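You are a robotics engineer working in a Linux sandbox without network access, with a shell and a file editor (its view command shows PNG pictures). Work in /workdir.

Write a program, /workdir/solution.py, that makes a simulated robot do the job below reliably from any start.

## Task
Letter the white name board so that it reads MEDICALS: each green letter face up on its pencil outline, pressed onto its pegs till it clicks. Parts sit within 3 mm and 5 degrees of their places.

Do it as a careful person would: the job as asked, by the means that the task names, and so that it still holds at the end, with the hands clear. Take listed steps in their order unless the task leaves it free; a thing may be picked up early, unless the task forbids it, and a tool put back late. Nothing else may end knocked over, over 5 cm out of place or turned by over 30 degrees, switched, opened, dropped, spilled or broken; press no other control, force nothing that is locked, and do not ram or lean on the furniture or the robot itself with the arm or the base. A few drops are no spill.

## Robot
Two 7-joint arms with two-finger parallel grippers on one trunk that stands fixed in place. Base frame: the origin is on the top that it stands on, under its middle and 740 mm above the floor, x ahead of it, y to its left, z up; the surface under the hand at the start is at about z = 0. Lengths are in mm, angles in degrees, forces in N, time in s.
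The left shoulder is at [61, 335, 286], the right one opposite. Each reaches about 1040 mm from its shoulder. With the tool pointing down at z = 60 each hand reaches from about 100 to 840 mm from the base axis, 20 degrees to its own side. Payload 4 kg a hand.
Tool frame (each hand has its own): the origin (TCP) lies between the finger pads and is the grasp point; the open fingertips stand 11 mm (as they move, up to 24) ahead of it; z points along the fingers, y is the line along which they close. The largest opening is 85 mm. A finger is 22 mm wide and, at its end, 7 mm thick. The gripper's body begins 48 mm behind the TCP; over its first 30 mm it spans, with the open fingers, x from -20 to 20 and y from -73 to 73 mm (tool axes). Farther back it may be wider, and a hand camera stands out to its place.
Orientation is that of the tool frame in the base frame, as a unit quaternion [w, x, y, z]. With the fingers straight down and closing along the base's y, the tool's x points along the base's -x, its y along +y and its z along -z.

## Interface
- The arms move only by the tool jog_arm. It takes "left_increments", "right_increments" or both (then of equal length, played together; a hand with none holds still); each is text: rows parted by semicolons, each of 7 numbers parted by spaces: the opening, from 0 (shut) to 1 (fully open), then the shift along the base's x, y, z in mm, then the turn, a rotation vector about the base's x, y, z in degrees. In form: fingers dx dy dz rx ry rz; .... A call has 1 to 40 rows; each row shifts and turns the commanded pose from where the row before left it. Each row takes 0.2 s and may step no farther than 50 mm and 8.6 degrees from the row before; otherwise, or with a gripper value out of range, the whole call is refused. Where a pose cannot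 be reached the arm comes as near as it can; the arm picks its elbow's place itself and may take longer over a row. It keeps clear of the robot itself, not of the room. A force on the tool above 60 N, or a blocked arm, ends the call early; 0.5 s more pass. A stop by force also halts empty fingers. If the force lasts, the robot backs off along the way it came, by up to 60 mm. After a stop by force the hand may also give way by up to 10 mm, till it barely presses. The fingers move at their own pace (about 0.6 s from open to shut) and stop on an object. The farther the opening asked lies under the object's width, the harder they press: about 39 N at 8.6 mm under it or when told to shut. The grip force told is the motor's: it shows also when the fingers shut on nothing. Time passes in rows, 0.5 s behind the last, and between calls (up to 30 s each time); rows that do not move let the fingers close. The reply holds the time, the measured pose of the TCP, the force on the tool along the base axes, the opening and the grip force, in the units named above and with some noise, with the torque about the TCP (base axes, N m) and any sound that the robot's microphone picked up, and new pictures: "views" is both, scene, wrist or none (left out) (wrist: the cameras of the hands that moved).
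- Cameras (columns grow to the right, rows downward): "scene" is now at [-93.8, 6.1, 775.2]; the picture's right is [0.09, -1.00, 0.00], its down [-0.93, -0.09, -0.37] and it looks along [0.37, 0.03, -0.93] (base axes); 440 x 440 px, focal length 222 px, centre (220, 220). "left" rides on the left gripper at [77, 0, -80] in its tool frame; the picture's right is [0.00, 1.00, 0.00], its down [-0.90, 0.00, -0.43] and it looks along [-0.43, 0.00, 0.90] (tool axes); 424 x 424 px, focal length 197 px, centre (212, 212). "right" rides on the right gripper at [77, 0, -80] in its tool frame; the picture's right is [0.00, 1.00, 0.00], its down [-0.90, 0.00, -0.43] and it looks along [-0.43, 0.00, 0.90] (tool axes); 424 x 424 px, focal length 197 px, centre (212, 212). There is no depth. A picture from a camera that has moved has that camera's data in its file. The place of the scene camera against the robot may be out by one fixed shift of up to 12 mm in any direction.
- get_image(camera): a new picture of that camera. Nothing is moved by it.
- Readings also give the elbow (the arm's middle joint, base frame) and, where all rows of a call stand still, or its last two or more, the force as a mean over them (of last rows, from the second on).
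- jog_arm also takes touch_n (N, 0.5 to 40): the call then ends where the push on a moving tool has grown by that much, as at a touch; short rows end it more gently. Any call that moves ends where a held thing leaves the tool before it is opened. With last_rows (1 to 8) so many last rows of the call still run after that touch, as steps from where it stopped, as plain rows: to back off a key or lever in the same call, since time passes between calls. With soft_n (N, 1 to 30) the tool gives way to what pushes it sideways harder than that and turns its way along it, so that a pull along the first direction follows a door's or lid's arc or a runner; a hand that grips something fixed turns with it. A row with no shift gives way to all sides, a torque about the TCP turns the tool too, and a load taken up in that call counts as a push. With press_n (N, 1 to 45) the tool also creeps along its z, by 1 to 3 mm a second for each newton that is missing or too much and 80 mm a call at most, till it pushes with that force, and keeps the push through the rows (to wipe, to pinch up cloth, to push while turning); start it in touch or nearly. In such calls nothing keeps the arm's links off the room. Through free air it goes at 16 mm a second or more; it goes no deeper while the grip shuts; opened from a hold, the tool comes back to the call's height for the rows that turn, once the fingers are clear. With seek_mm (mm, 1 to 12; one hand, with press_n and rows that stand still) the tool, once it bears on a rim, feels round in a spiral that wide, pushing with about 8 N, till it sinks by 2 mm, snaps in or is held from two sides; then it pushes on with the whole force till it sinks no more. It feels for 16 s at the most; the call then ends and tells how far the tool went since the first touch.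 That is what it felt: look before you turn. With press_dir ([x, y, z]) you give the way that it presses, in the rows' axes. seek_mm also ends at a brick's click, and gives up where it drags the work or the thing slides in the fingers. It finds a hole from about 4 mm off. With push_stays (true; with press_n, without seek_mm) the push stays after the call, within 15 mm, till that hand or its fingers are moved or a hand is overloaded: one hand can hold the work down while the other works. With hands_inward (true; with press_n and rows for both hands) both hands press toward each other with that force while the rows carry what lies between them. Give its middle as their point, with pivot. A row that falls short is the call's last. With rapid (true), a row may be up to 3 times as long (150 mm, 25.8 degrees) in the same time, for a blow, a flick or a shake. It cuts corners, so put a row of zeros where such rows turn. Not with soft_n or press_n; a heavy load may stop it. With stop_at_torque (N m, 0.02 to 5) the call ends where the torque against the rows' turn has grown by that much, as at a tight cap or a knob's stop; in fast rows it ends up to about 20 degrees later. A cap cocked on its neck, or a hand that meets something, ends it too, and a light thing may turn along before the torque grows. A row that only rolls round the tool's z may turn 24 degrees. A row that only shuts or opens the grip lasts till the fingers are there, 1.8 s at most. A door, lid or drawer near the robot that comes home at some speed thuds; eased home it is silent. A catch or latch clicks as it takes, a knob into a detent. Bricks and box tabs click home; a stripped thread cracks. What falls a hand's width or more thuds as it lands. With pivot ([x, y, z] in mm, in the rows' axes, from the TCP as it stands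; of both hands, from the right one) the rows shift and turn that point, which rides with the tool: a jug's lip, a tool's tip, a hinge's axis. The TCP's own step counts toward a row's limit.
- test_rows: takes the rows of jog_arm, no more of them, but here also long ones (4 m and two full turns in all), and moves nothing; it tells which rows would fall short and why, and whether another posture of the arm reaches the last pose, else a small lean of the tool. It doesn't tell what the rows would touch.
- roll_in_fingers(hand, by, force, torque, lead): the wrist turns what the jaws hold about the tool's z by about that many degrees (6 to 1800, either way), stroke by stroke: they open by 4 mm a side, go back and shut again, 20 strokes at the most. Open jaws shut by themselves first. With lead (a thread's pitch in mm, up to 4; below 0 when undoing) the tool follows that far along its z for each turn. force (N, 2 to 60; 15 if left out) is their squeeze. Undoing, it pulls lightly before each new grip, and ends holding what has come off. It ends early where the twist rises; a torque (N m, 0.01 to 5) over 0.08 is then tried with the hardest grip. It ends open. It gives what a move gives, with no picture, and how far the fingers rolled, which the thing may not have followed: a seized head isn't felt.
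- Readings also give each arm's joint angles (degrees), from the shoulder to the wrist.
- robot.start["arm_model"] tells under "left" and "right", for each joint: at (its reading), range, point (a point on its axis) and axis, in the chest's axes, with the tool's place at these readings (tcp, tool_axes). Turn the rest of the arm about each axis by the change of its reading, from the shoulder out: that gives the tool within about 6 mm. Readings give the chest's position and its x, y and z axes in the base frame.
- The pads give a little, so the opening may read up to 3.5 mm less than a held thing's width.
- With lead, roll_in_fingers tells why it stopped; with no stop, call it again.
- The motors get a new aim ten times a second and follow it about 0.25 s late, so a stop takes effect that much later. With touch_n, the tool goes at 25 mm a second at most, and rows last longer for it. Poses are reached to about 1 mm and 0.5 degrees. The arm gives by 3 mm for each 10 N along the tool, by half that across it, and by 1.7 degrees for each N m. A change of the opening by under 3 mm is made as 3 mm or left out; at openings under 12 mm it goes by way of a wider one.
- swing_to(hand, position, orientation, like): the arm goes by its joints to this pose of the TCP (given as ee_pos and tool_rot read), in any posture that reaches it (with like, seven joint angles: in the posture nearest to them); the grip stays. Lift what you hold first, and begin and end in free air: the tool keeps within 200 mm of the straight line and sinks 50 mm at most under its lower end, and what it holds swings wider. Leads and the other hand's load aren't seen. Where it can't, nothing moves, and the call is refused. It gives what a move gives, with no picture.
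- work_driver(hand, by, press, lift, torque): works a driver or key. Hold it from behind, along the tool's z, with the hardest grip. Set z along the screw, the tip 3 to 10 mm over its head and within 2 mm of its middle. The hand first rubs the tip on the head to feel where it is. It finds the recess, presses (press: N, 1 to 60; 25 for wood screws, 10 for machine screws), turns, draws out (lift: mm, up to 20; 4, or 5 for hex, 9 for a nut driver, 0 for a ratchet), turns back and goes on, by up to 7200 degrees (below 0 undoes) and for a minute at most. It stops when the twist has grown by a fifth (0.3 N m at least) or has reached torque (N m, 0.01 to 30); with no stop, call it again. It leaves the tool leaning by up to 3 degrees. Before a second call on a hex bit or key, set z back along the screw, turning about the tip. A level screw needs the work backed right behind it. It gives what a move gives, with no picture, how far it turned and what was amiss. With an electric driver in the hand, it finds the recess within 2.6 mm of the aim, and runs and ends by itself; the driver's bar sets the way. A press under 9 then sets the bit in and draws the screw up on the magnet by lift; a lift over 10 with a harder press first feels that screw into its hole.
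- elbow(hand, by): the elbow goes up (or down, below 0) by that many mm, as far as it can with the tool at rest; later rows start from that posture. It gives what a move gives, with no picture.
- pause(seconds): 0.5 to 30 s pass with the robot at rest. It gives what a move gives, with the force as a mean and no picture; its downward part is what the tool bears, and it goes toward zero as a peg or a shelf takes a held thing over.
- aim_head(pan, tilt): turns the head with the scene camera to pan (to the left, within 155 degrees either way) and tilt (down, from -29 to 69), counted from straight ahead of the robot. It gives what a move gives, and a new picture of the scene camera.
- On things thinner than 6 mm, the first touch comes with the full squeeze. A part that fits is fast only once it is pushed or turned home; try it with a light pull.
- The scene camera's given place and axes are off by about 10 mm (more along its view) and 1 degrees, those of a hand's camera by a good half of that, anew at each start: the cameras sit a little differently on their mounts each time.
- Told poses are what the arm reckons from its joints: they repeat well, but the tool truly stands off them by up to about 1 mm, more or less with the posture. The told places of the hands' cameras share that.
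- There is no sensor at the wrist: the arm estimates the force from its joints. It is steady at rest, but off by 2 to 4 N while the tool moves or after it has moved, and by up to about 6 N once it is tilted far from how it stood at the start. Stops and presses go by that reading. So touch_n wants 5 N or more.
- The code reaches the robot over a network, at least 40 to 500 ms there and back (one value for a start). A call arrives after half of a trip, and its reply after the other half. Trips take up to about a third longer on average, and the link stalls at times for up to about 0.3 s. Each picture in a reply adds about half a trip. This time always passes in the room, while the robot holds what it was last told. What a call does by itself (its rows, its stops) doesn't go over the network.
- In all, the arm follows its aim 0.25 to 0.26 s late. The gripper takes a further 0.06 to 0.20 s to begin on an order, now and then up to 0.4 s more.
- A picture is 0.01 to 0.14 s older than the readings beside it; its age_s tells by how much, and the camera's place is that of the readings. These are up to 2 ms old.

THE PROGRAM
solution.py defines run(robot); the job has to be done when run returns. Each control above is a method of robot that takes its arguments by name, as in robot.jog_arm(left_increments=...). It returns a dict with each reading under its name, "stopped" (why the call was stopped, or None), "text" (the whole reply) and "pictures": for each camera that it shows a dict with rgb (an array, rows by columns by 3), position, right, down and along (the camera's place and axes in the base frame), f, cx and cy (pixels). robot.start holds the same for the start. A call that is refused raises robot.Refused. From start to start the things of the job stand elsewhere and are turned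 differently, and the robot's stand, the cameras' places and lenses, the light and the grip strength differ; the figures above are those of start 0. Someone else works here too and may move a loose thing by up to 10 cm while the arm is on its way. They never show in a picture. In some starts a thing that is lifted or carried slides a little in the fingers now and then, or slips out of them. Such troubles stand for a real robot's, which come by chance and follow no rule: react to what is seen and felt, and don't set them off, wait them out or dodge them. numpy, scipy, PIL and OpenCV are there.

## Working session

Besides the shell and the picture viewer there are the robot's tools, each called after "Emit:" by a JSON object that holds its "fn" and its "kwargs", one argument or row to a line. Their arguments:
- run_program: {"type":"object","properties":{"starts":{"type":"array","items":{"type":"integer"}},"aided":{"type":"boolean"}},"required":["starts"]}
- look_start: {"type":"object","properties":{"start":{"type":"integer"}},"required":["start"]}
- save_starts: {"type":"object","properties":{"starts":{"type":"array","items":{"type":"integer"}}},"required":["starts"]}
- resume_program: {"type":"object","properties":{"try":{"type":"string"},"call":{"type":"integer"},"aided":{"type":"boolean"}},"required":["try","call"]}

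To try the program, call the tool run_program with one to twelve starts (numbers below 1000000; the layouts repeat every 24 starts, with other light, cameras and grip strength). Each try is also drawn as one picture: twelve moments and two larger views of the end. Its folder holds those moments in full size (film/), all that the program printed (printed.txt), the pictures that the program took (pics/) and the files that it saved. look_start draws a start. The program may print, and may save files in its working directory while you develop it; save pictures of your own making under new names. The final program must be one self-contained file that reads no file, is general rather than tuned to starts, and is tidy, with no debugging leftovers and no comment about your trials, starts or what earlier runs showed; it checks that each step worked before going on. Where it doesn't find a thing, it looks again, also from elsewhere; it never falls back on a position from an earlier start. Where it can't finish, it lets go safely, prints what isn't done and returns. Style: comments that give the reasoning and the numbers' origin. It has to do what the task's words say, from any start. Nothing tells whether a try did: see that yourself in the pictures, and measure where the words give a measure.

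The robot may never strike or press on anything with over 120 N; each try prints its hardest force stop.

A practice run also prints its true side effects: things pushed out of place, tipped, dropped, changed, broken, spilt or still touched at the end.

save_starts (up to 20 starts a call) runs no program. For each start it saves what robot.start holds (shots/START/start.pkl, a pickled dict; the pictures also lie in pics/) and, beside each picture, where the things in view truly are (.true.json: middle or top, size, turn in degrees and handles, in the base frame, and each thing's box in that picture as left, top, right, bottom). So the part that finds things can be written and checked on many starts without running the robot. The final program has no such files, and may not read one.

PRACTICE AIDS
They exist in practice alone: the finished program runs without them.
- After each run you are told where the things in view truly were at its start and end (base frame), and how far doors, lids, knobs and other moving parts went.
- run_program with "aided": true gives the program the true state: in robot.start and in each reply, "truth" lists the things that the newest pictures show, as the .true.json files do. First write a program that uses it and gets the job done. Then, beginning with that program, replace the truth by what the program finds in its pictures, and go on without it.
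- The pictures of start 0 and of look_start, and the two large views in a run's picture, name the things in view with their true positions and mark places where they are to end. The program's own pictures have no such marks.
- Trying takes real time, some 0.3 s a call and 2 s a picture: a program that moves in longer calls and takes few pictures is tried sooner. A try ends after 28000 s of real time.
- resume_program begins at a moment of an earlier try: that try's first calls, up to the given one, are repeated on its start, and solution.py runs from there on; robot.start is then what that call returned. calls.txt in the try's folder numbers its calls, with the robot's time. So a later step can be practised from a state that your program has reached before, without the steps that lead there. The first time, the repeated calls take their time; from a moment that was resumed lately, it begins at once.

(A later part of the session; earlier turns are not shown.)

View /workdir/dev/m0.png

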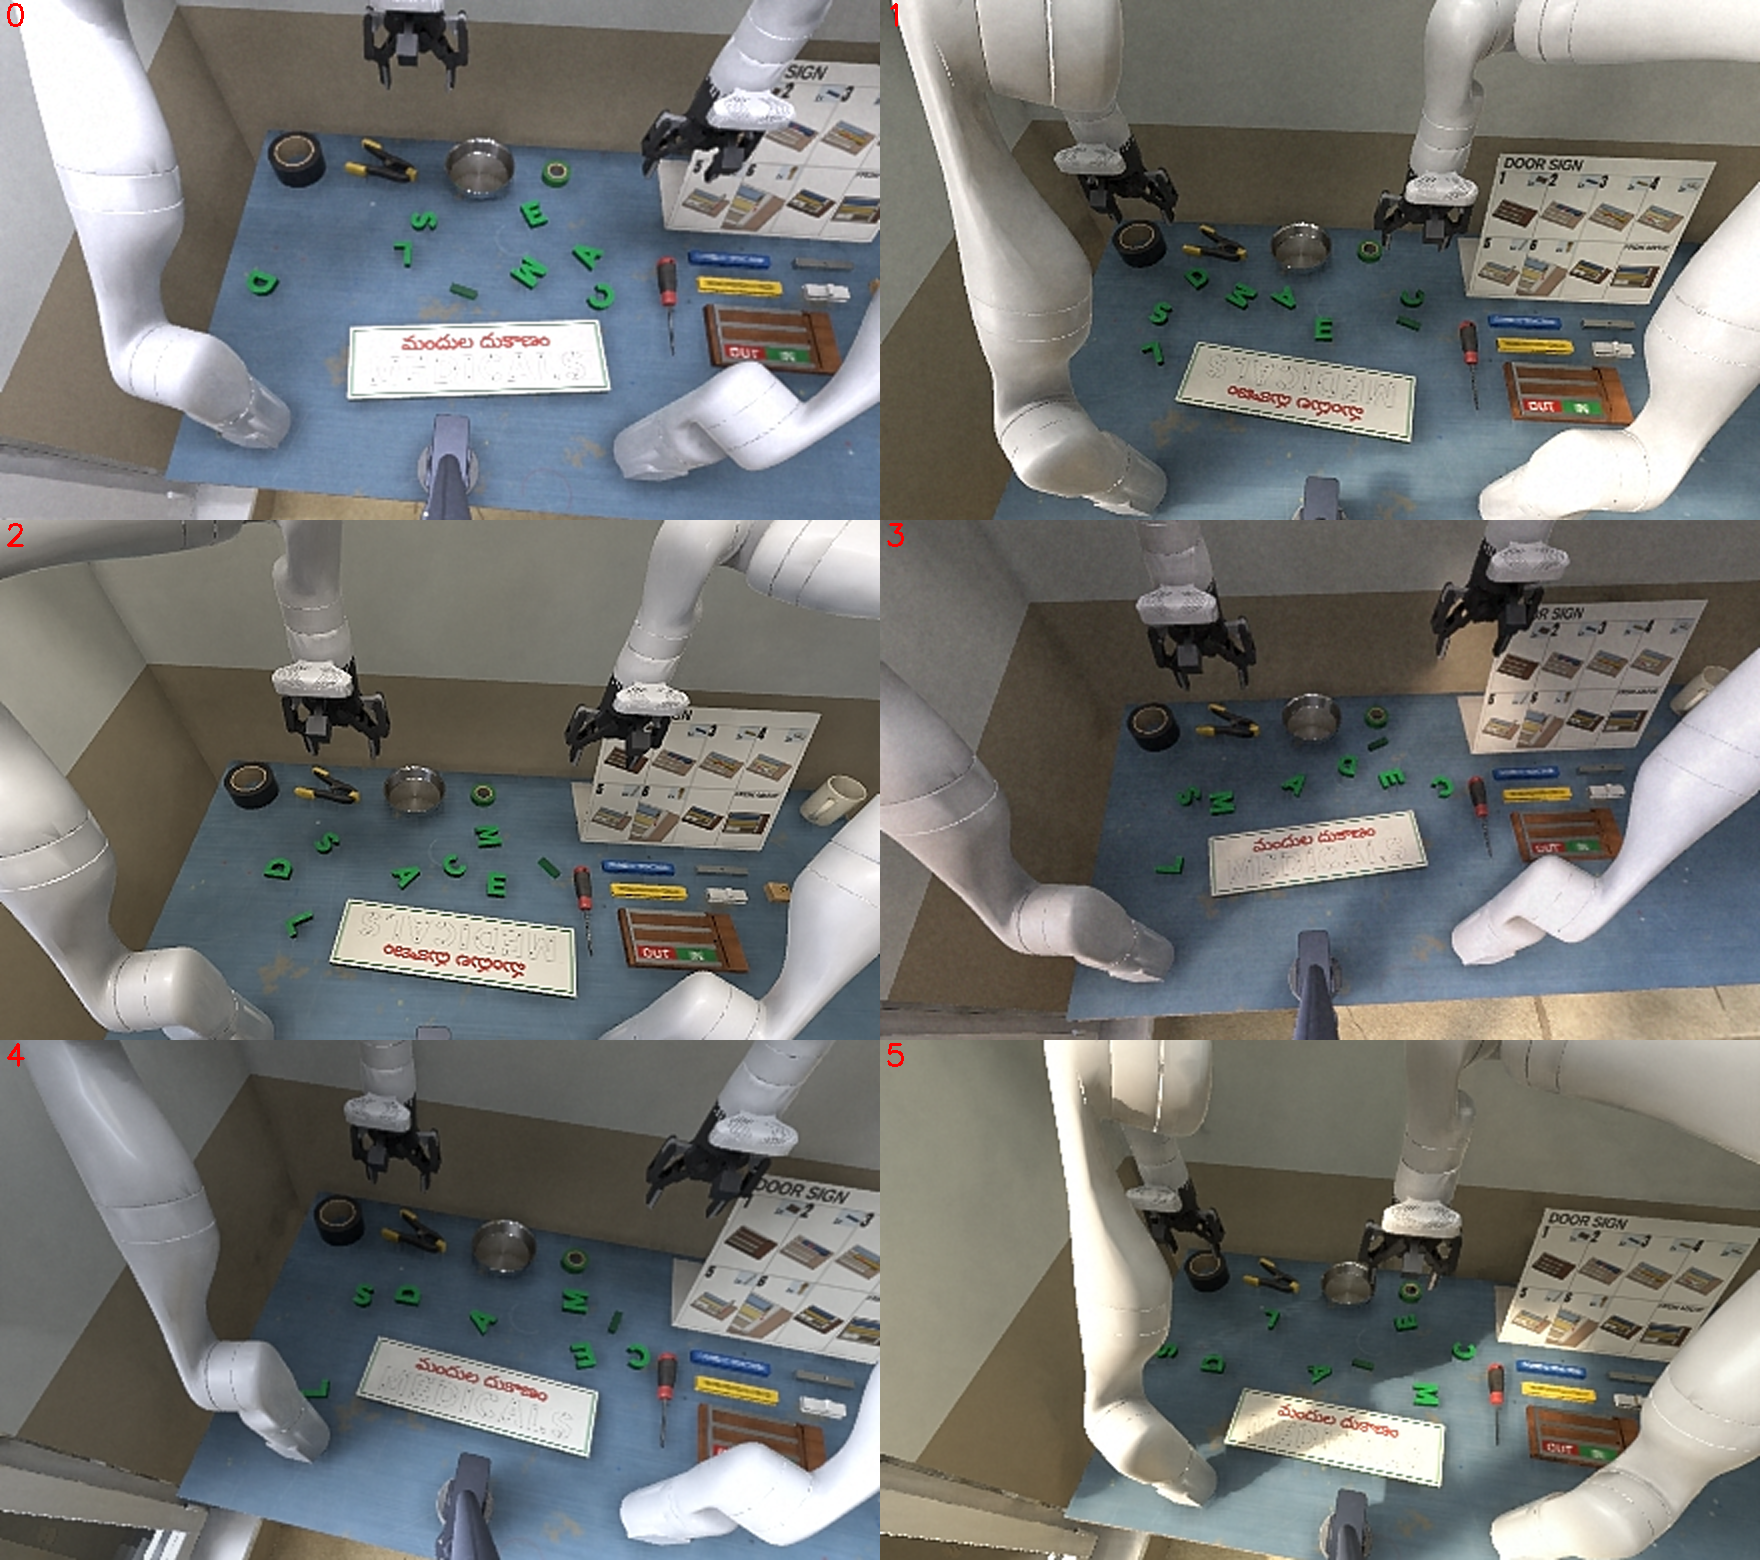

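View /workdir/dev/m1.png

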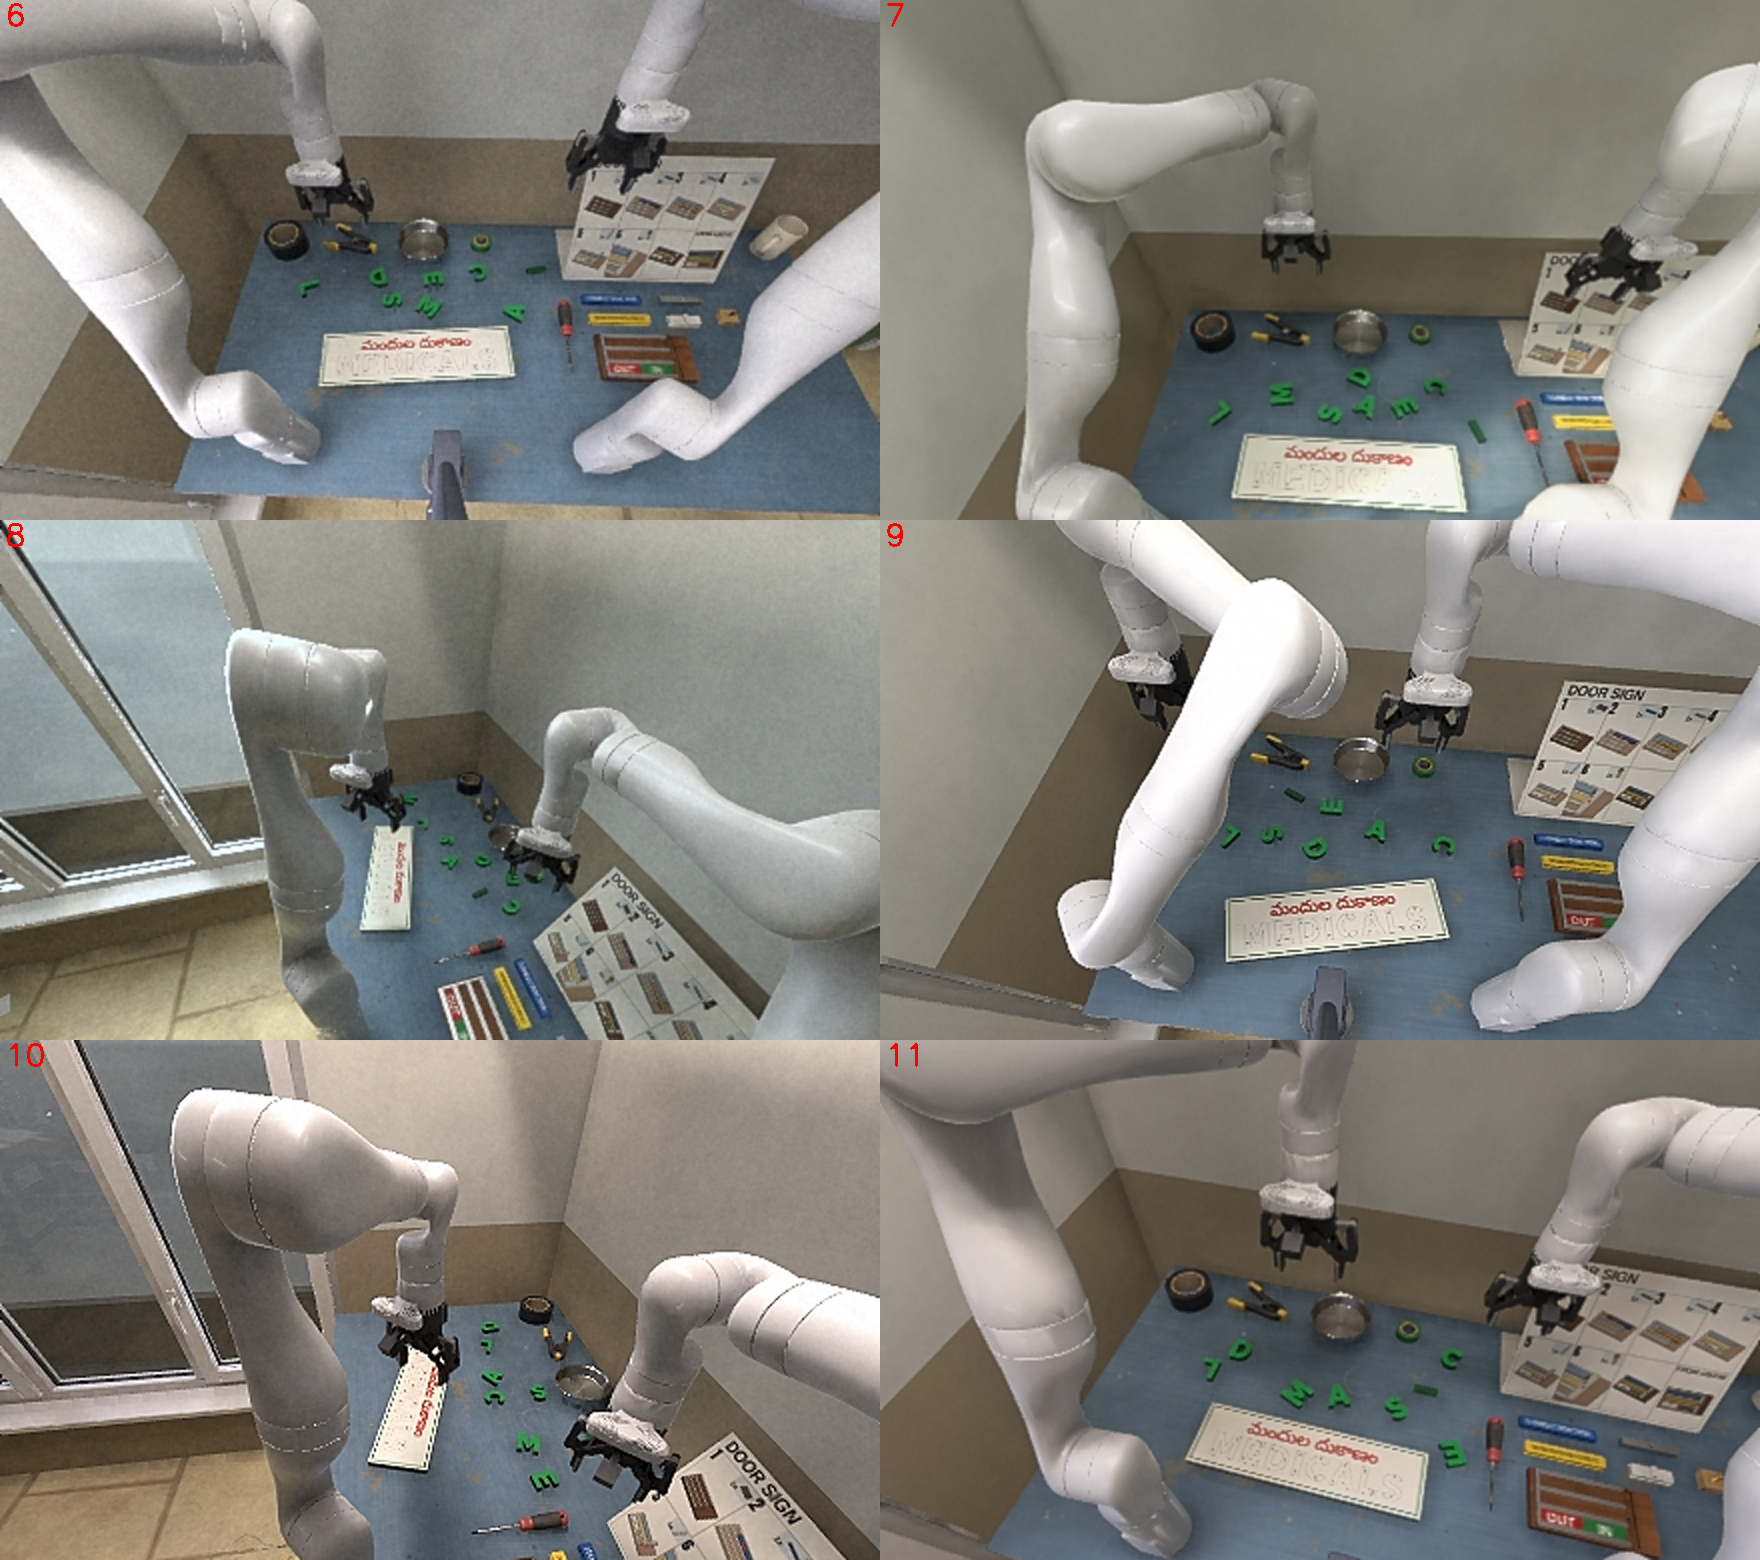

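```bash
cd /workdir; cat > dev/base.py <<'E'
import numpy as np, pickle, cv2
from scipy.spatial.transform import Rotation as Rot

def rz(d): return Rot.from_euler('z', d, degrees=True).as_matrix()
def rv(v): return Rot.from_rotvec(np.asarray(v,float), degrees=True).as_matrix()
DOWN=np.diag([-1.,1,-1])
def qmat(q): return Rot.from_quat([q[1],q[2],q[3],q[0]]).as_matrix()
def mquat(R):
    q=Rot.from_matrix(R).as_quat(); return [float(q[3]),float(q[0]),float(q[1]),float(q[2])]
class X:
    def __init__(s,robot):
        s.r=robot; s.last=robot.start; s.log=[]; s.g={'left':1.,'right':1.}
    def pose(s,h): return np.array(s.last[h+'_ee_pos']), qmat(s.last[h+'_tool_rot'])
    def rows(s,h,p,R,step=40,astep=8,g=None,still=0):
        p0,R0=s.pose(h); d=np.asarray(p,float)-p0
        w=Rot.from_matrix(R@R0.T).as_rotvec(degrees=True)
        n=int(max(1,np.ceil(np.linalg.norm(d)/step),np.ceil(np.linalg.norm(w)/astep)))
        if g is not None: s.g[h]=g
        rows=[[s.g[h],*(d/n),*(w/n)]]*n+[[s.g[h],0,0,0,0,0,0]]*still
        return ';'.join(' '.join('%.3f'%v for v in r) for r in rows)
    def move(s,h,p,R,step=40,astep=8,g=None,still=0,**kw):
        s.last=s.r.jog_arm(**{h+'_increments':s.rows(h,p,R,step,astep,g,still)},**kw)
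        q,Q=s.pose(h)
        print('move',h,np.round(p,1),'err',np.round(q-p,1),np.round(Rot.from_matrix(Q@R.T).as_rotvec(degrees=True),2),s.last['stopped'],s.last[h+'_joint angles'],s.last[h+'_contact_force'],s.last[h+'_grip_width'],'t',s.last['t'])
        return s.last
    def snap(s,h,tag=''):
        r=s.r.get_image(camera=h)
        s.log.append(dict(tag=tag,hand=h,pic=r['pictures'][h],rd={k:v for k,v in r.items() if k!='pictures'},last={k:v for k,v in s.last.items() if k!='pictures'}))
        return r
    def save(s,name='log.pkl'):
        pickle.dump(s.log,open(name,'wb'))
def truth(robot):
    t=robot.start['truth']
    if isinstance(t,dict): t=t['things']
    return {x['name']:x for x in t}
E
cat > dev/e1.py <<'E'
def run(robot):
    x=X(robot); print(robot.start['truth'])
    T=truth(robot)
    b=T['name board']; c=np.array(b['centre']); B=rz(b['yaw'])
    h='right'
    r=x.snap(h); print(r['text']); print(r.keys())
    R=rz(b['yaw']+90)@DOWN
    for u,z in [(0,250),(150,150),(150,80),(50,80),(-50,80),(-150,80),(-150,50)]:
        p=c+B@np.array([u,10,0]); p[2]=z
        x.move(h,p,R,still=2); x.snap(h,'board')
    print(x.last['text'])
    print(robot.test_rows(right_increments='1 0 0 50 0 0 0; 1 0 0 0 0 0 120; 1 0 0 0 0 0 120;1 900 0 0 0 0 0'))
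    p[2]=150; x.move(h,p,R)
    for n in 'imeca':
        t=T['letter '+n]; p=np.array(t['centre']); p[2]=70; p[0]+=20
        x.move(h,p,DOWN,still=2); x.snap(h,n)
    t=T['letter i']
    for a in (0,180):
        p=np.array(t['centre']); p[2]=100
        x.move(h,p,rz(-17+a*0.5)@DOWN,still=2)
        p[2]=40
        x.move(h,p,rz(-17+a*0.5)@DOWN,still=2); x.snap(h,'i')
    x.save()
E
cat dev/base.py dev/e1.py > solution.py
```

```text
(no output)
```

Emit:
{"fn": "run_program", "kwargs": {
  "starts": [0],
  "aided": true
}}

```text
start 0: the program ran to its end; ended at 33 s after 33 calls; force stops 0; side effects: none; picture: runs/004_start0/film.png
truly, at the start (base frame, mm): name board middle [206.0, -38.0, 13.0], turned -83.0 degrees; letter m middle [402.0, -133.0, 8.0], turned 145.0 degrees; letter e middle [546.0, -142.0, 8.0], turned -65.0 degrees; letter d middle [331.0, 397.0, 8.0], turned 163.0 degrees; letter i middle [349.0, -5.0, 7.0], turned 163.0 degrees; letter c middle [357.0, -275.0, 8.0], turned 60.0 degrees; letter a middle [453.0, -248.0, 8.0], turned -30.0 degrees; letter l middle [424.0, 125.0, 8.0], turned 94.0 degrees; letter s middle [509.0, 89.0, 8.0], turned -1.0 degrees; cross screwdriver middle [348.0, -405.0, 15.0], turned -180.0 degrees; steel parts dish middle [640.0, -20.0, 21.0], turned 90.0 degrees; spring clamp middle [670.0, 181.0, 12.0], turned -110.0 degrees; name slat middle [468.0, -540.0, 6.0], turned -90.0 degrees; hours slat middle [406.0, -550.0, 6.0], turned -90.0 degrees; insulating tape middle [660.0, -190.0, 10.0], turned 90.0 degrees; door sign board middle [293.0, -590.0, 12.0], turned -90.0 degrees
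truly, at the end (base frame, mm): name board middle [206.0, -38.0, 13.0], turned -83.0 degrees; letter m middle [402.0, -133.0, 8.0], turned 145.0 degrees; letter e middle [546.0, -142.0, 8.0], turned -65.0 degrees; letter d middle [331.0, 397.0, 8.0], turned 163.0 degrees; letter i middle [349.0, -5.0, 7.0], turned 163.0 degrees; letter c middle [357.0, -275.0, 8.0], turned 60.0 degrees; letter a middle [453.0, -248.0, 8.0], turned -30.0 degrees; letter l middle [424.0, 125.0, 8.0], turned 94.0 degrees; letter s middle [509.0, 89.0, 8.0], turned -1.0 degrees; steel parts dish middle [640.0, -20.0, 21.0], turned 90.0 degrees; spring clamp middle [670.0, 181.0, 12.0], turned -110.0 degrees; insulating tape middle [660.0, -190.0, 10.0], turned 90.0 degrees; cross screwdriver middle [348.0, -405.0, 15.0], turned -180.0 degrees; duct tape middle [640.0, 380.0, 24.0], turned 90.0 degrees
 'letter a', 'centre': [453.0, -248.0, 8.0], 'size': [50.0, 54.0, 16.0], 'yaw': -30.0, 'tilt': 0, 'foot_top_z': [0.0, 16.0]}, {'name': 'letter l', 'centre': [424.0, 125.0, 8.0], 'size': [36.0, 54.0, 16.0], 'yaw': 94.0, 'tilt': 0, 'foot_top_z': [0.0, 16.0]}, {'name': 'letter s', 'centre': [509.0, 89.0, 8.0], 'size': [40.0, 53.0, 16.0], 'yaw': -1.0, 'tilt': 0, 'foot_top_z': [0.0, 16.0]}, {'name': 'steel parts dish', 'centre': [640.0, -20.0, 21.0], 'size': [150.0, 146.0, 42.0], 'yaw': 90.0, 'tilt': 0, 'foot_top_z': [0.0, 42.0]}, {'name': 'spring clamp', 'centre': [670.0, 181.0, 12.0], 'size': [152.0, 43.0, 23.0], 'yaw': -110.0, 'tilt': 2, 'foot_top_z': [-1.0, 25.0], 'handles': [[662.0, 223.0, 12.0]]}, {'name': 'duct tape', 'centre': [640.0, 380.0, 24.0], 'size': [115.0, 115.0, 48.0], 'yaw': 90.0, 'tilt': 0, 'foot_top_z': [0.0, 48.0]}, {'name': 'insulating tape', 'centre': [660.0, -190.0, 10.0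], 'size': [62.0, 62.0, 19.0], 'yaw': 90.0, 'tilt': 0, 'foot_top_z': [0.0, 19.0]}], 'pictures': {}}
move right [197.6 112.1 150. ] err [-0.1  0.8  0.7] [-0.12  0.11  0.22] None [37.3, 45.8, -61.3, 95.1, 43.3, 66.2, 77.2] [-3.3, -1.1, 2.0] 85.2 t 14.1
move right [369.  -5.  70.] err [ 0.   0.  -0.2] [-0.23 -0.11  0.23] None [12.8, 51.3, -56.0, 103.1, 51.8, 55.6, 88.9] [-3.1, -0.2, -0.6] 85.2 t 16.2
move right [ 422. -133.   70.] err [-0.1 -0.4 -0.1] [ 0.23  0.34 -0.23] None [-8.4, 49.6, -58.5, 110.0, 53.4, 53.3, 102.7] [-1.8, -2.2, 3.0] 85.2 t 18.1
move right [ 566. -142.   70.] err [0.  1.3 0. ] [-0.23  0.   -0.23] None [-7.5, 59.3, -56.1, 83.1, 51.7, 65.7, 122.4] [-4.1, 1.1, 0.8] 85.2 t 19.9
move right [ 377. -275.   70.] err [-0.5 -0.8 -0.3] [ 0.23 -0.23  0.34] None [-32.5, 43.3, -61.3, 127.1, 57.7, 45.2, 111.8] [-2.3, -0.1, 0.9] 85.2 t 22.2
move right [ 473. -248.   70.] err [ 0.4  0.2 -0.1] [0.   0.11 0.  ] None [-25.3, 50.8, -59.2, 108.2, 54.3, 54.9, 119.9] [-4.5, -0.9, 0.8] 85.2 t 23.8
move right [349.  -5. 100.] err [-0.5  0.5  0.9] [-0.13 -0.1  -0.14] None [14.3, 45.3, -55.0, 104.3, 45.2, 55.5, 73.8] [-3.0, -3.5, 1.4] 85.2 t 26.2
move right [349.  -5.  40.] err [ 0.6 -0.6 -0.3] [-0.13 -0.1  -0.14] None [17.6, 50.6, -48.7, 107.0, 51.8, 47.9, 69.0] [-3.2, 0.9, 1.1] 85.2 t 27.8
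move right [349.  -5. 100.] err [-1.2  0.9 -0.1] [-0.46  0.23  0.01] None [8.0, 57.3, -73.3, 103.7, 59.5, 69.0, 152.2] [-2.5, 0.2, 0.6] 85.2 t 31.2
move right [349.  -5.  40.] err [ 0.4  0.  -0.1] [0.18 0.14 0.01] None [9.6, 62.0, -67.5, 106.7, 66.5, 62.5, 148.2] [-3.0, -1.3, 1.8] 85.2 t 32.5
```

```bash
cd /workdir; ls runs/004_start0 runs/004_start0/pics; cut -c1-400 runs/004_start0/printed.txt | head -70; cat runs/004_start0/calls.txt | cut -c1-150 | head -20
cat > dev/showlog.py <<'E'
import pickle,sys,cv2,numpy as np
L=pickle.load(open(sys.argv[1],'rb'))
idx=[int(a) for a in sys.argv[3:]] or range(len(L))
sc=float(sys.argv[2])
ims=[]
for i in idx:
    im=cv2.resize(L[i]['pic']['rgb'][:,:,::-1],(int(424*sc),)*2,interpolation=cv2.INTER_CUBIC)
    cv2.putText(im,f"{i} {L[i]['tag']}",(5,20),0,.6,(0,0,255),2); ims.append(im)
n=max(1,int(1750//(424*sc)))
while len(ims)%n: ims.append(ims[0]*0)
cv2.imwrite('/workdir/dev/v.png',np.vstack([np.hstack(ims[i:i+n]) for i in range(0,len(ims),n)]))
E
python3 dev/showlog.py runs/004_start0/log.pkl 2 1 2 3 7
```

```text
runs/004_start0:
calls.txt
film
film.png
log.pkl
pics
printed.txt
solution.py

runs/004_start0/pics:
000_left.json
000_left.png
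000_right.json
000_right.png
000_scene.json
000_scene.png
001_right.json
001_right.png
003_right.json
003_right.png
006_right.json
006_right.png
008_right.json
008_right.png
010_right.json
010_right.png
012_right.json
012_right.png
015_right.json
015_right.png
017_right.json
017_right.png
021_right.json
021_right.png
024_right.json
024_right.png
026_right.json
026_right.png
028_right.json
028_right.png
031_right.json
031_right.png
034_right.json
034_right.png
038_right.json
038_right.png
[{'name': 'name board', 'centre': [206.0, -38.0, 13.0], 'size': [470.0, 140.0, 25.0], 'yaw': -83.0, 'tilt': 0, 'foot_top_z': [0.0, 25.0]}, {'name': 'letter m', 'centre': [402.0, -133.0, 8.0], 'size': [52.0, 54.0, 16.0], 'yaw': 145.0, 'tilt': 0, 'foot_top_z': [0.0, 16.0]}, {'name': 'letter e', 'centre': [546.0, -142.0, 8.0], 'size': [38.0, 54.0, 16.0], 'yaw': -65.0, 'tilt': 0, 'foot_top_z': [0.0, 1
taken
dict_keys(['stopped', 'text', 'taken', 'truth', 'pictures'])
move right [215.9 -36.8 250. ] err [-1.  -0.1  0.3] [-0.09 -0.35 -0.12] None [3.1, 26.5, -81.8, 108.5, 28.3, 70.0, 92.4] [-3.7, -0.8, 0.1] 85.2 t 2.9
move right [ 234.2 -185.7  150. ] err [-0.3 -0.6 -0.2] [ 0.09  0.35 -0.12] None [-27.3, 29.3, -88.3, 135.8, 39.0, 50.4, 99.0] [-4.2, -0.8, 1.3] 85.2 t 5.0
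move right [ 234.2 -185.7   80. ] err [ 1.2  0.7 -0.6] [0.   0.   0.34] None [-7.6, 33.8, -64.4, 142.3, 57.5, 36.5, 83.2] [-1.3, 0.2, 1.3] 85.2 t 6.5
move right [222.  -86.4  80. ] err [-0.4 -0.3 -0.4] [ 0.11  0.01 -0.23] None [13.1, 38.1, -60.9, 131.5, 54.1, 41.7, 73.2] [-4.3, -1.5, 0.6] 85.2 t 8.1
move right [209.8  12.8  80. ] err [ 0.2 -0.3 -0.3] [-0.24  0.1   0.34] None [27.9, 44.4, -58.1, 116.6, 51.2, 49.6, 71.3] [-3.5, -1.6, 1.2] 85.2 t 9.8
move right [197.6 112.1  80. ] err [0.1 0.5 0.6] [ 0.13 -0.22 -0.23] None [39.5, 51.3, -56.5, 99.8, 50.4, 57.9, 71.3] [-1.7, -0.9, 2.3] 85.2 t 11.4
move right [197.6 112.1  50. ] err [-0.1 -0.8  0.2] [ 0.24 -0.1  -0.23] None [40.8, 53.7, -53.8, 101.2, 53.4, 54.3, 69.1] [-3.4, -1.0, -0.7] 85.2 t 12.7
t: 12.7
left_ee_pos: [535.7, 90.9, 303.2]
left_tool_rot: [0.0, 0.0, 1.0, 0.0]
left_contact_force: [0.1, 0.3, 0.0]
left_mean force: [0.06, 0.23, 0.02]
left_moment: [-0.07, -0.04, 0.02]
left_grip_width: 85.2
left_finger_force: 0.1
left_joint angles: [10.5, 34.9, -31.9, 63.5, 17.6, 86.0, 141.1]
left_elbow: [295.1, 293.0, 633.0]
right_ee_pos: [197.5, 111.3, 50.2]
right_tool_rot: [0.001, -0.059, 0.998, 0.002]
right_contact_force: [-3.4, -1.0, -0.7]
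right_mean force: [-3.39, -0.57, -0.73]
right_moment: [0.1, -0.39, 0.13]
right_grip_width: 85.2
right_finger_force: 0.0
right_joint angles: [40.8, 53.7, -53.8, 101.2, 53.4, 54.3, 69.1]
right_elbow: [320.2, -117.0, 539.0]
right joints allow a turn about the tool's z of: [330.0, -120.0]
chest position: [-0.1, -0.1, 285.8]
chest axes: [[1.0, 0.0, 0.0], [0.0, 1.0, 0.0], [0.0, 0.0, 1.0]]
head pan, tilt: [5.3, 68.3]
{'stopped': None, 'text': 'right hand would fall short: row 3, 4 (row 3: joint 6, 7 at its end (1 is at the shoulder); short by 0.0 mm and 115.0 degrees; no clear posture reaches the last pose from here)', 'right hand would fall short': 'row 3, 4 (row 3: joint 6, 7 at its end (1 is at the shoulder); short by 0.0 mm and 115.0 degrees; no clear posture reaches the last pose from here)', 'truth': [{'
move right [197.6 112.1 150. ] err [-0.1  0.8  0.7] [-0.12  0.11  0.22] None [37.3, 45.8, -61.3, 95.1, 43.3, 66.2, 77.2] [-3.3, -1.1, 2.0] 85.2 t 14.1
move right [369.  -5.  70.] err [ 0.   0.  -0.2] [-0.23 -0.11  0.23] None [12.8, 51.3, -56.0, 103.1, 51.8, 55.6, 88.9] [-3.1, -0.2, -0.6] 85.2 t 16.2
move right [ 422. -133.   70.] err [-0.1 -0.4 -0.1] [ 0.23  0.34 -0.23] None [-8.4, 49.6, -58.5, 110.0, 53.4, 53.3, 102.7] [-1.8, -2.2, 3.0] 85.2 t 18.1
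move right [ 566. -142.   70.] err [0.  1.3 0. ] [-0.23  0.   -0.23] None [-7.5, 59.3, -56.1, 83.1, 51.7, 65.7, 122.4] [-4.1, 1.1, 0.8] 85.2 t 19.9
move right [ 377. -275.   70.] err [-0.5 -0.8 -0.3] [ 0.23 -0.23  0.34] None [-32.5, 43.3, -61.3, 127.1, 57.7, 45.2, 111.8] [-2.3, -0.1, 0.9] 85.2 t 22.2
move right [ 473. -248.   70.] err [ 0.4  0.2 -0.1] [0.   0.11 0.  ] None [-25.3, 50.8, -59.2, 108.2, 54.3, 54.9, 119.9] [-4.5, -0.9, 0.8] 85.2 t 23.8
move right [349.  -5. 100.] err [-0.5  0.5  0.9] [-0.13 -0.1  -0.14] None [14.3, 45.3, -55.0, 104.3, 45.2, 55.5, 73.8] [-3.0, -3.5, 1.4] 85.2 t 26.2
move right [349.  -5.  40.] err [ 0.6 -0.6 -0.3] [-0.13 -0.1  -0.14] None [17.6, 50.6, -48.7, 107.0, 51.8, 47.9, 69.0] [-3.2, 0.9, 1.1] 85.2 t 27.8
move right [349.  -5. 100.] err [-1.2  0.9 -0.1] [-0.46  0.23  0.01] None [8.0, 57.3, -73.3, 103.7, 59.5, 69.0, 152.2] [-2.5, 0.2, 0.6] 85.2 t 31.2
move right [349.  -5.  40.] err [ 0.4  0.  -0.1] [0.18 0.14 0.01] None [9.6, 62.0, -67.5, 106.7, 66.5, 62.5, 148.2] [-3.0, -1.3, 1.8] 85.2 t 32.5
1 0.1 s get_image
2 2.9 s jog_arm
3 3.0 s get_image
4 5.0 s jog_arm
5 5.1 s get_image
6 6.5 s jog_arm
7 6.5 s get_image
8 8.1 s jog_arm
9 8.2 s get_image
10 9.8 s jog_arm
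11 9.8 s get_image
12 11.4 s jog_arm
13 11.5 s get_image
14 12.7 s jog_arm
15 12.7 s get_image
16 12.8 s test_rows
17 14.1 s jog_arm
18 16.2 s jog_arm
19 16.3 s get_image
20 18.1 s jog_arm
```

View /workdir/dev/v.png

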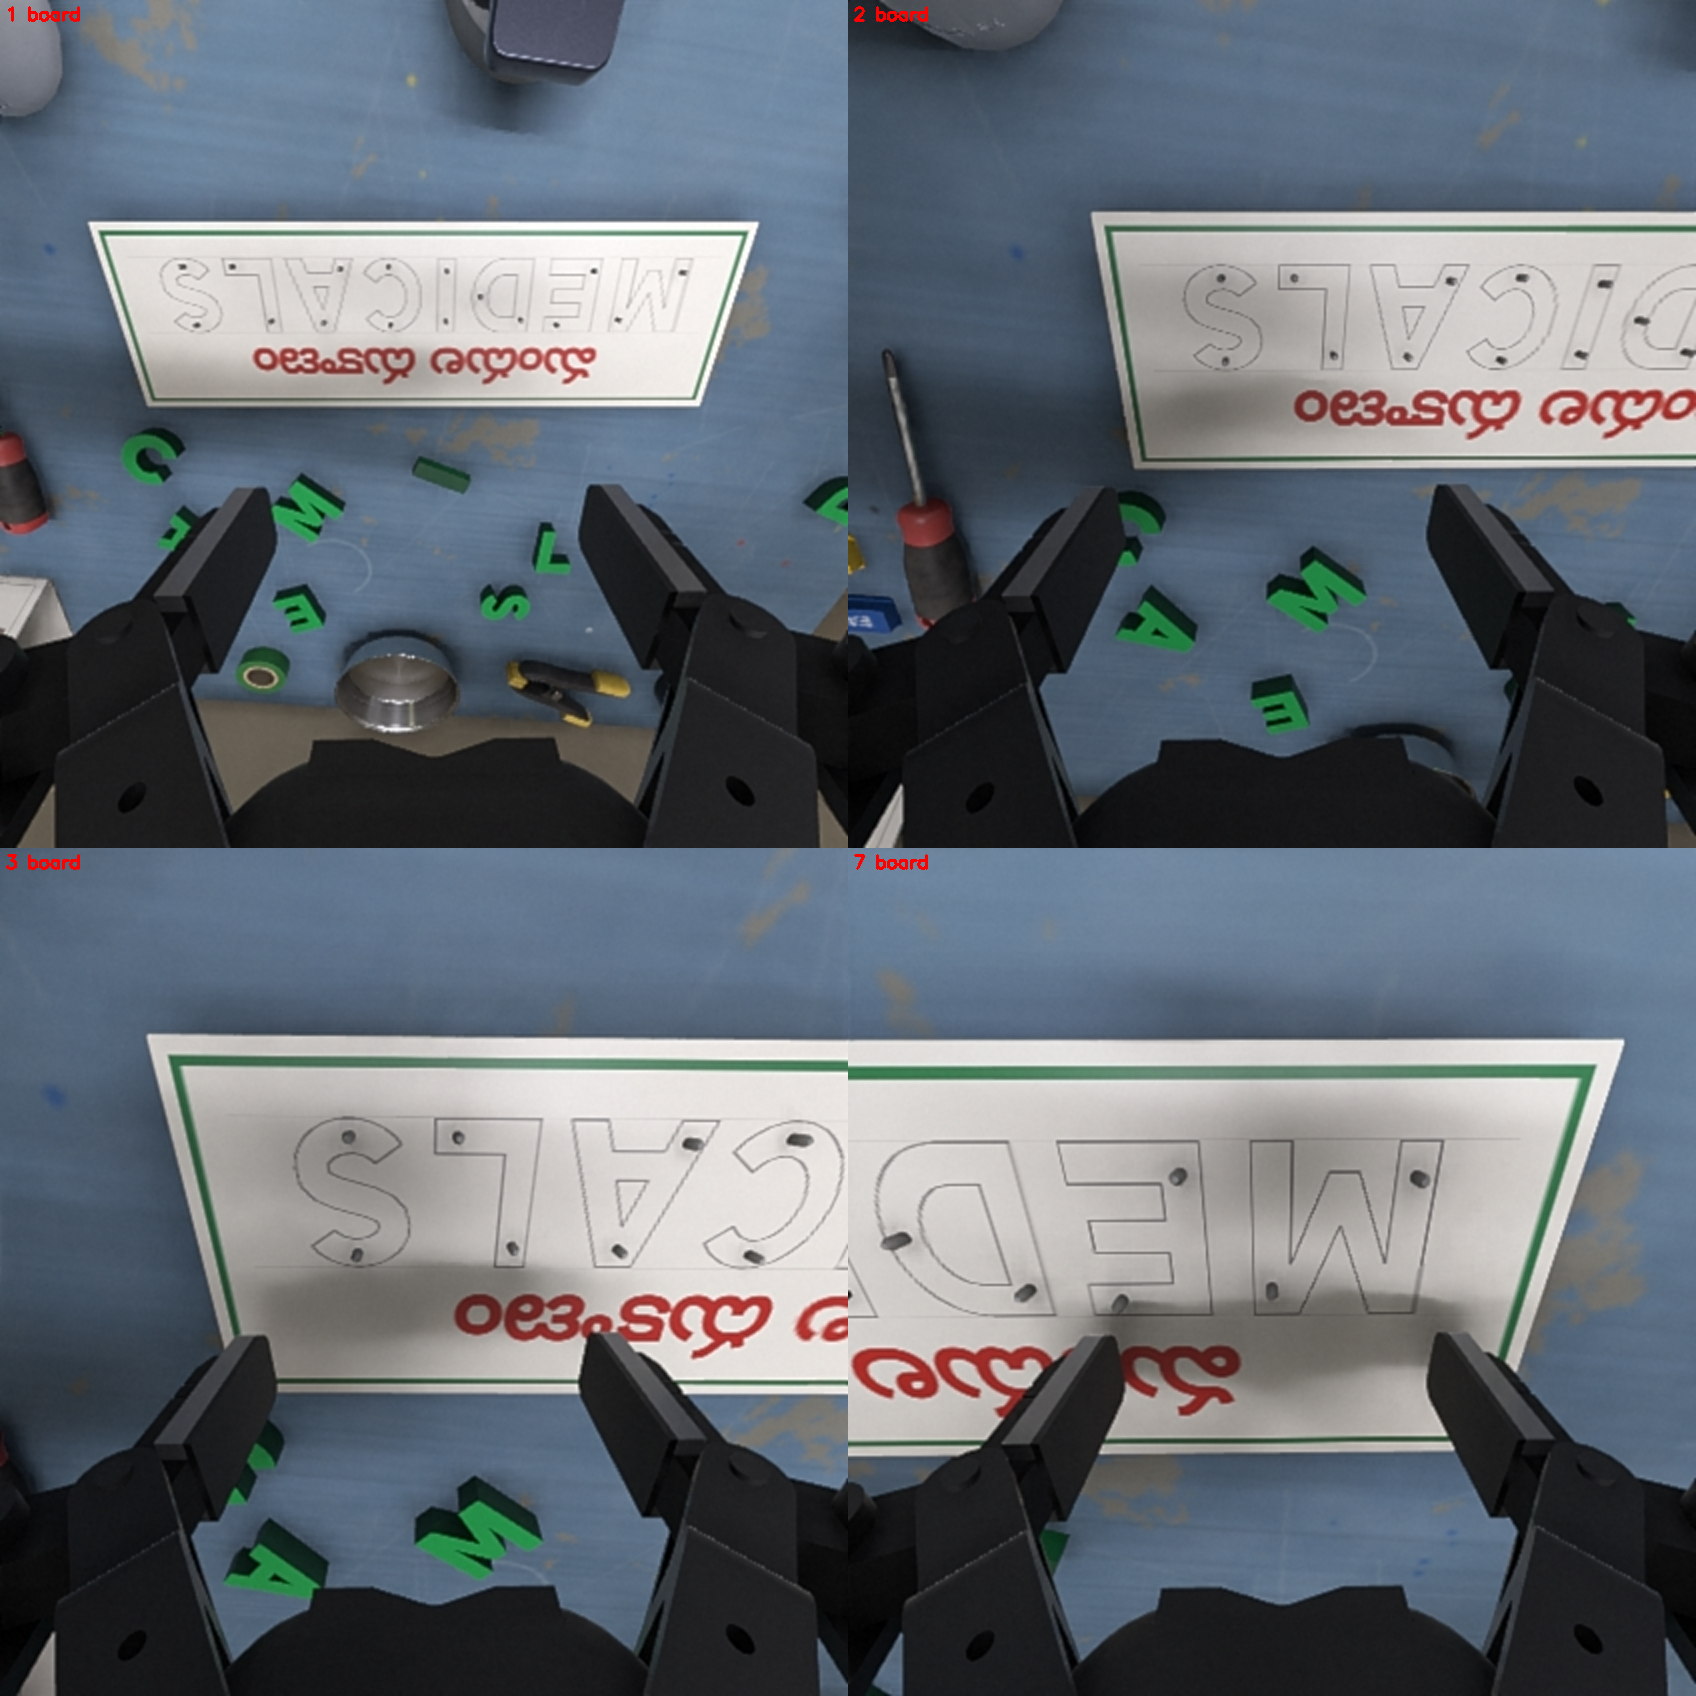

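```bash
cd /workdir; python3 - <<'E'
import pickle,cv2,numpy as np
L=pickle.load(open('runs/004_start0/log.pkl','rb'))
ims=[]
for i in [8,9,11,12,13,14]:
    im=L[i]['pic']['rgb'][120:320,112:312,::-1]
    ims.append(cv2.resize(im,None,fx=2.5,fy=2.5,interpolation=cv2.INTER_CUBIC))
cv2.imwrite('dev/v.png',np.vstack([np.hstack(ims[:3]),np.hstack(ims[3:])]))
for l in L:
    p=l['pic']; print(l['tag'],p['position'],p['right'],p['down'],p['along'],p['f'],p['age_s'],l['last']['right_ee_pos'],l['last']['right_tool_rot'])
print(L[3]['last'].keys())
E
```

```text
 [ 365.  -316.2  332.2] [1.8e-03 1.0e+00 2.0e-04] [ 0.9027 -0.0017  0.4303] [ 4.303e-01 -6.000e-04 -9.027e-01] 196.7 0.105 [442.4, -315.8, 251.7] [0.0, 0.0, 1.0, 0.0]
board [138.  -46.6 330.6] [-0.1195  0.9929 -0.0025] [0.8946 0.1088 0.4333] [ 0.4304  0.0495 -0.9013] 196.7 0.117 [214.9, -36.9, 250.3] [0.003, -0.06, 0.998, -0.001]
board [ 158.  -195.9  230.7] [-0.1192  0.9929  0.0035] [0.8986 0.1063 0.4258] [ 0.4223  0.054  -0.9048] 196.7 0.105 [233.9, -186.3, 149.8] [-0.003, -0.06, 0.998, 0.001]
board [ 159.1 -195.1  160.3] [-1.265e-01  9.920e-01 -3.000e-04] [0.8958 0.1144 0.4295] [ 0.4261  0.0542 -0.9031] 196.7 0.126 [235.4, -185.0, 79.4] [0.0, -0.064, 0.998, 0.0]
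board [144.9 -96.1 160.3] [-0.1175  0.993   0.0015] [0.8966 0.1054 0.4301] [ 0.427   0.0517 -0.9028] 196.7 0.127 [221.6, -86.7, 79.6] [0.0, -0.059, 0.998, 0.001]
board [133.8   3.  160.7] [-0.1248  0.9922 -0.0035] [0.8962 0.1143 0.4285] [ 0.4256  0.0504 -0.9035] 196.7 0.094 [210.0, 12.5, 79.7] [-0.001, -0.064, 0.998, -0.002]
board [121.1 103.3 161.1] [-0.1167  0.9932  0.0028] [0.8957 0.104  0.4324] [ 0.4292  0.0529 -0.9016] 196.7 0.094 [197.7, 112.6, 80.6] [0.002, -0.059, 0.998, 0.001]
board [121.  102.  130.4] [-0.1171  0.9931  0.0032] [0.8956 0.1043 0.4324] [ 0.4291  0.0535 -0.9017] 196.7 0.096 [197.5, 111.3, 50.2] [0.001, -0.059, 0.998, 0.002]
i [291.6  -5.3 150.1] [-0.0029  1.     -0.0022] [0.9022 0.0035 0.4312] [ 4.312e-01 -8.000e-04 -9.022e-01] 196.7 0.105 [369.0, -5.0, 69.8] [0.001, -0.002, 1.0, -0.002]
m [ 345.6 -133.4  151. ] [0.0051 1.     0.0037] [ 0.9058 -0.0063  0.4236] [ 0.4236  0.0013 -0.9058] 196.7 0.104 [421.9, -133.4, 69.9] [-0.003, 0.002, 1.0, 0.002]
e [ 489.1 -140.7  150.7] [ 0.005   1.     -0.0026] [ 0.9032 -0.0033  0.4292] [ 0.4292 -0.0045 -0.9032] 196.7 0.114 [566.0, -140.7, 70.0] [0.0, 0.002, 1.0, -0.002]
c [ 299.5 -276.7  150. ] [-0.0041  1.      0.0039] [0.9014 0.002  0.4331] [ 0.4331  0.0053 -0.9014] 196.7 0.112 [376.5, -275.8, 69.7] [0.002, -0.003, 1.0, 0.002]
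a [ 396.8 -247.8  150.7] [0.002 1.    0.001] [ 0.9035 -0.0023  0.4286] [ 0.4286  0.     -0.9035] 196.7 0.112 [473.4, -247.8, 69.9] [-0.001, 0.0, 1.0, 0.0]
i [275.7  16.9 120.1] [ 0.2949  0.9555 -0.0017] [ 0.8621 -0.2653  0.4318] [ 0.4122 -0.1288 -0.902 ] 196.7 0.103 [349.6, -5.6, 39.7] [0.001, 0.149, 0.989, -0.001]
i [327.1 -79.3 120.1] [-0.9558  0.2942  0.0043] [0.2671 0.8613 0.4323] [ 0.1235  0.4143 -0.9017] 196.7 0.108 [349.4, -5.0, 39.9] [0.0, -0.595, 0.804, 0.002]
dict_keys(['stopped', 'text', 't', 'left_ee_pos', 'left_tool_rot', 'left_contact_force', 'left_mean force', 'left_moment', 'left_grip_width', 'left_finger_force', 'left_joint angles', 'left_elbow', 'right_ee_pos', 'right_tool_rot', 'right_contact_force', 'right_mean force', 'right_moment', 'right_grip_width', 'right_finger_force', 'right_joint angles', 'right_elbow', "right joints allow a turn about the tool's z of", 'chest position', 'chest axes', 'head pan, tilt', 'truth'])
```

View /workdir/dev/v.png

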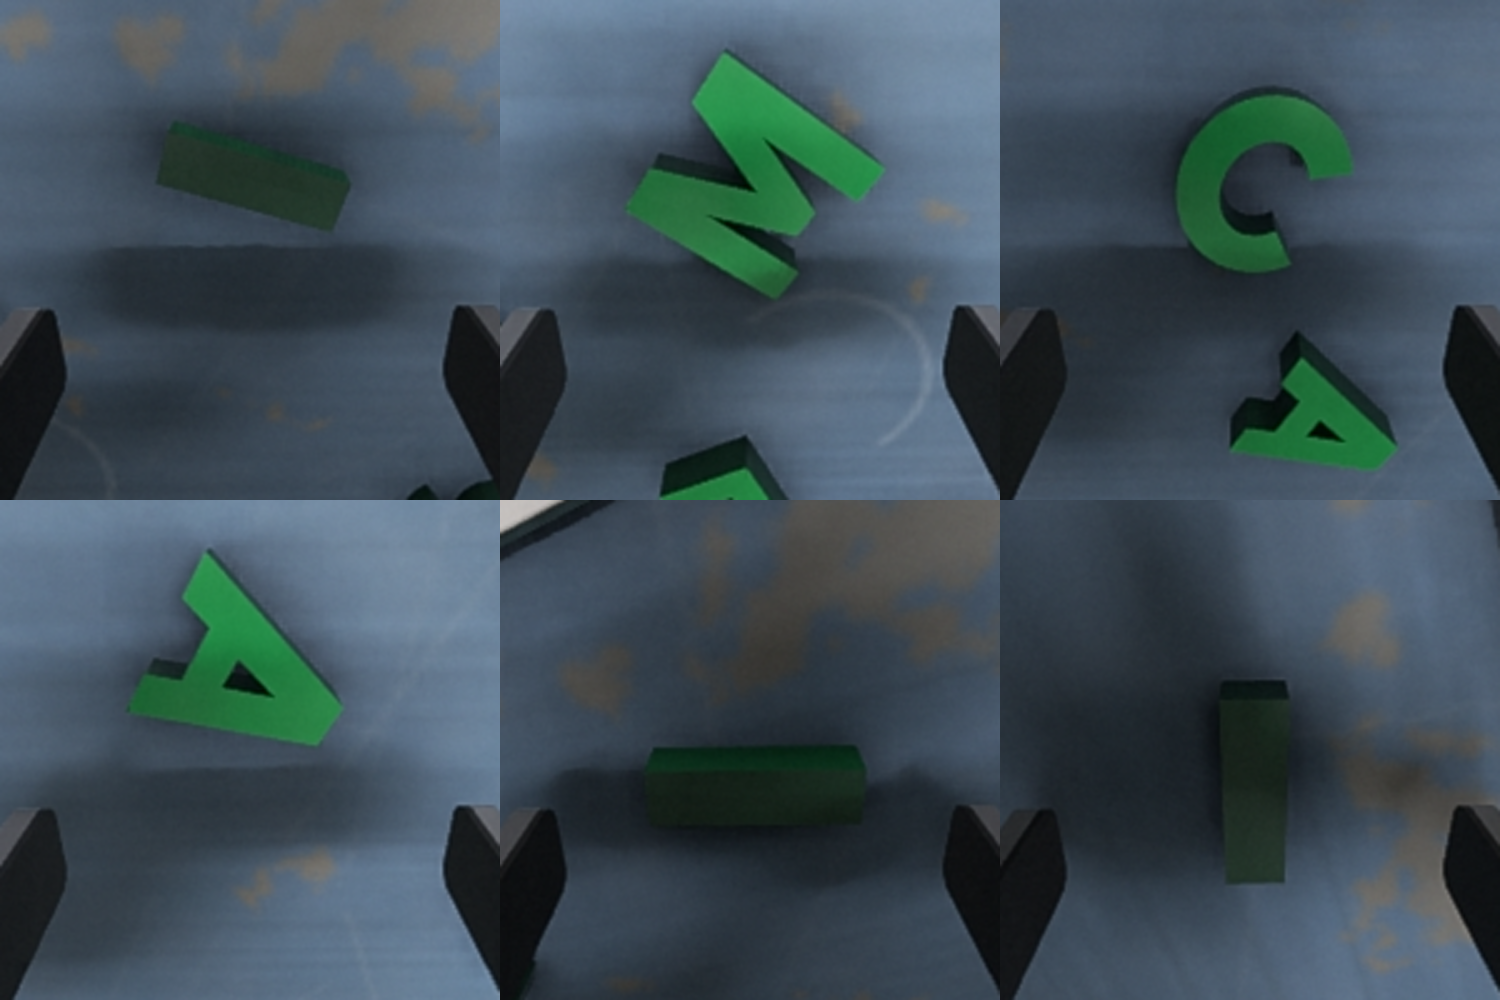

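```bash
cd /workdir; cat > dev/rect.py <<'E'
import pickle, numpy as np, cv2,sys
def proj(p,P):
    d=P-p['position']; z=d@p['along']
    return p['cx']+p['f']*(d@p['right'])/z, p['cy']+p['f']*(d@p['down'])/z, z
ims=[]
for s in [int(a) for a in sys.argv[1:]]:
    d=pickle.load(open(f'shots/{s}/start.pkl','rb')); p=d['pictures']['scene']
    xs=np.arange(1300,-200,-2.5); ys=np.arange(1150,-950,-2.5)
    Y,Xx=np.meshgrid(ys,xs); P=np.stack([Xx,Y,0*Y],-1)
    u,v,z=proj(p,P)
    im=cv2.remap(p['rgb'][:,:,::-1],(u-.5).astype('f4'),(v-.5).astype('f4'),cv2.INTER_CUBIC)
    for x in range(0,1300,200):
        for y in range(-800,1200,200):
            c=(int((1150-y)/2.5),int((1300-x)/2.5)); cv2.drawMarker(im,c,(0,255,255) if x or y else (0,0,255),0,8)
    cv2.putText(im,str(s),(5,25),0,1,(0,0,255),2)
    ims.append(im)
cv2.imwrite('dev/v.png',np.vstack([np.hstack(ims[i:i+2]) for i in range(0,len(ims),2)]))
E
python3 dev/rect.py 7 5 8 10
```

```text
(no output)
```

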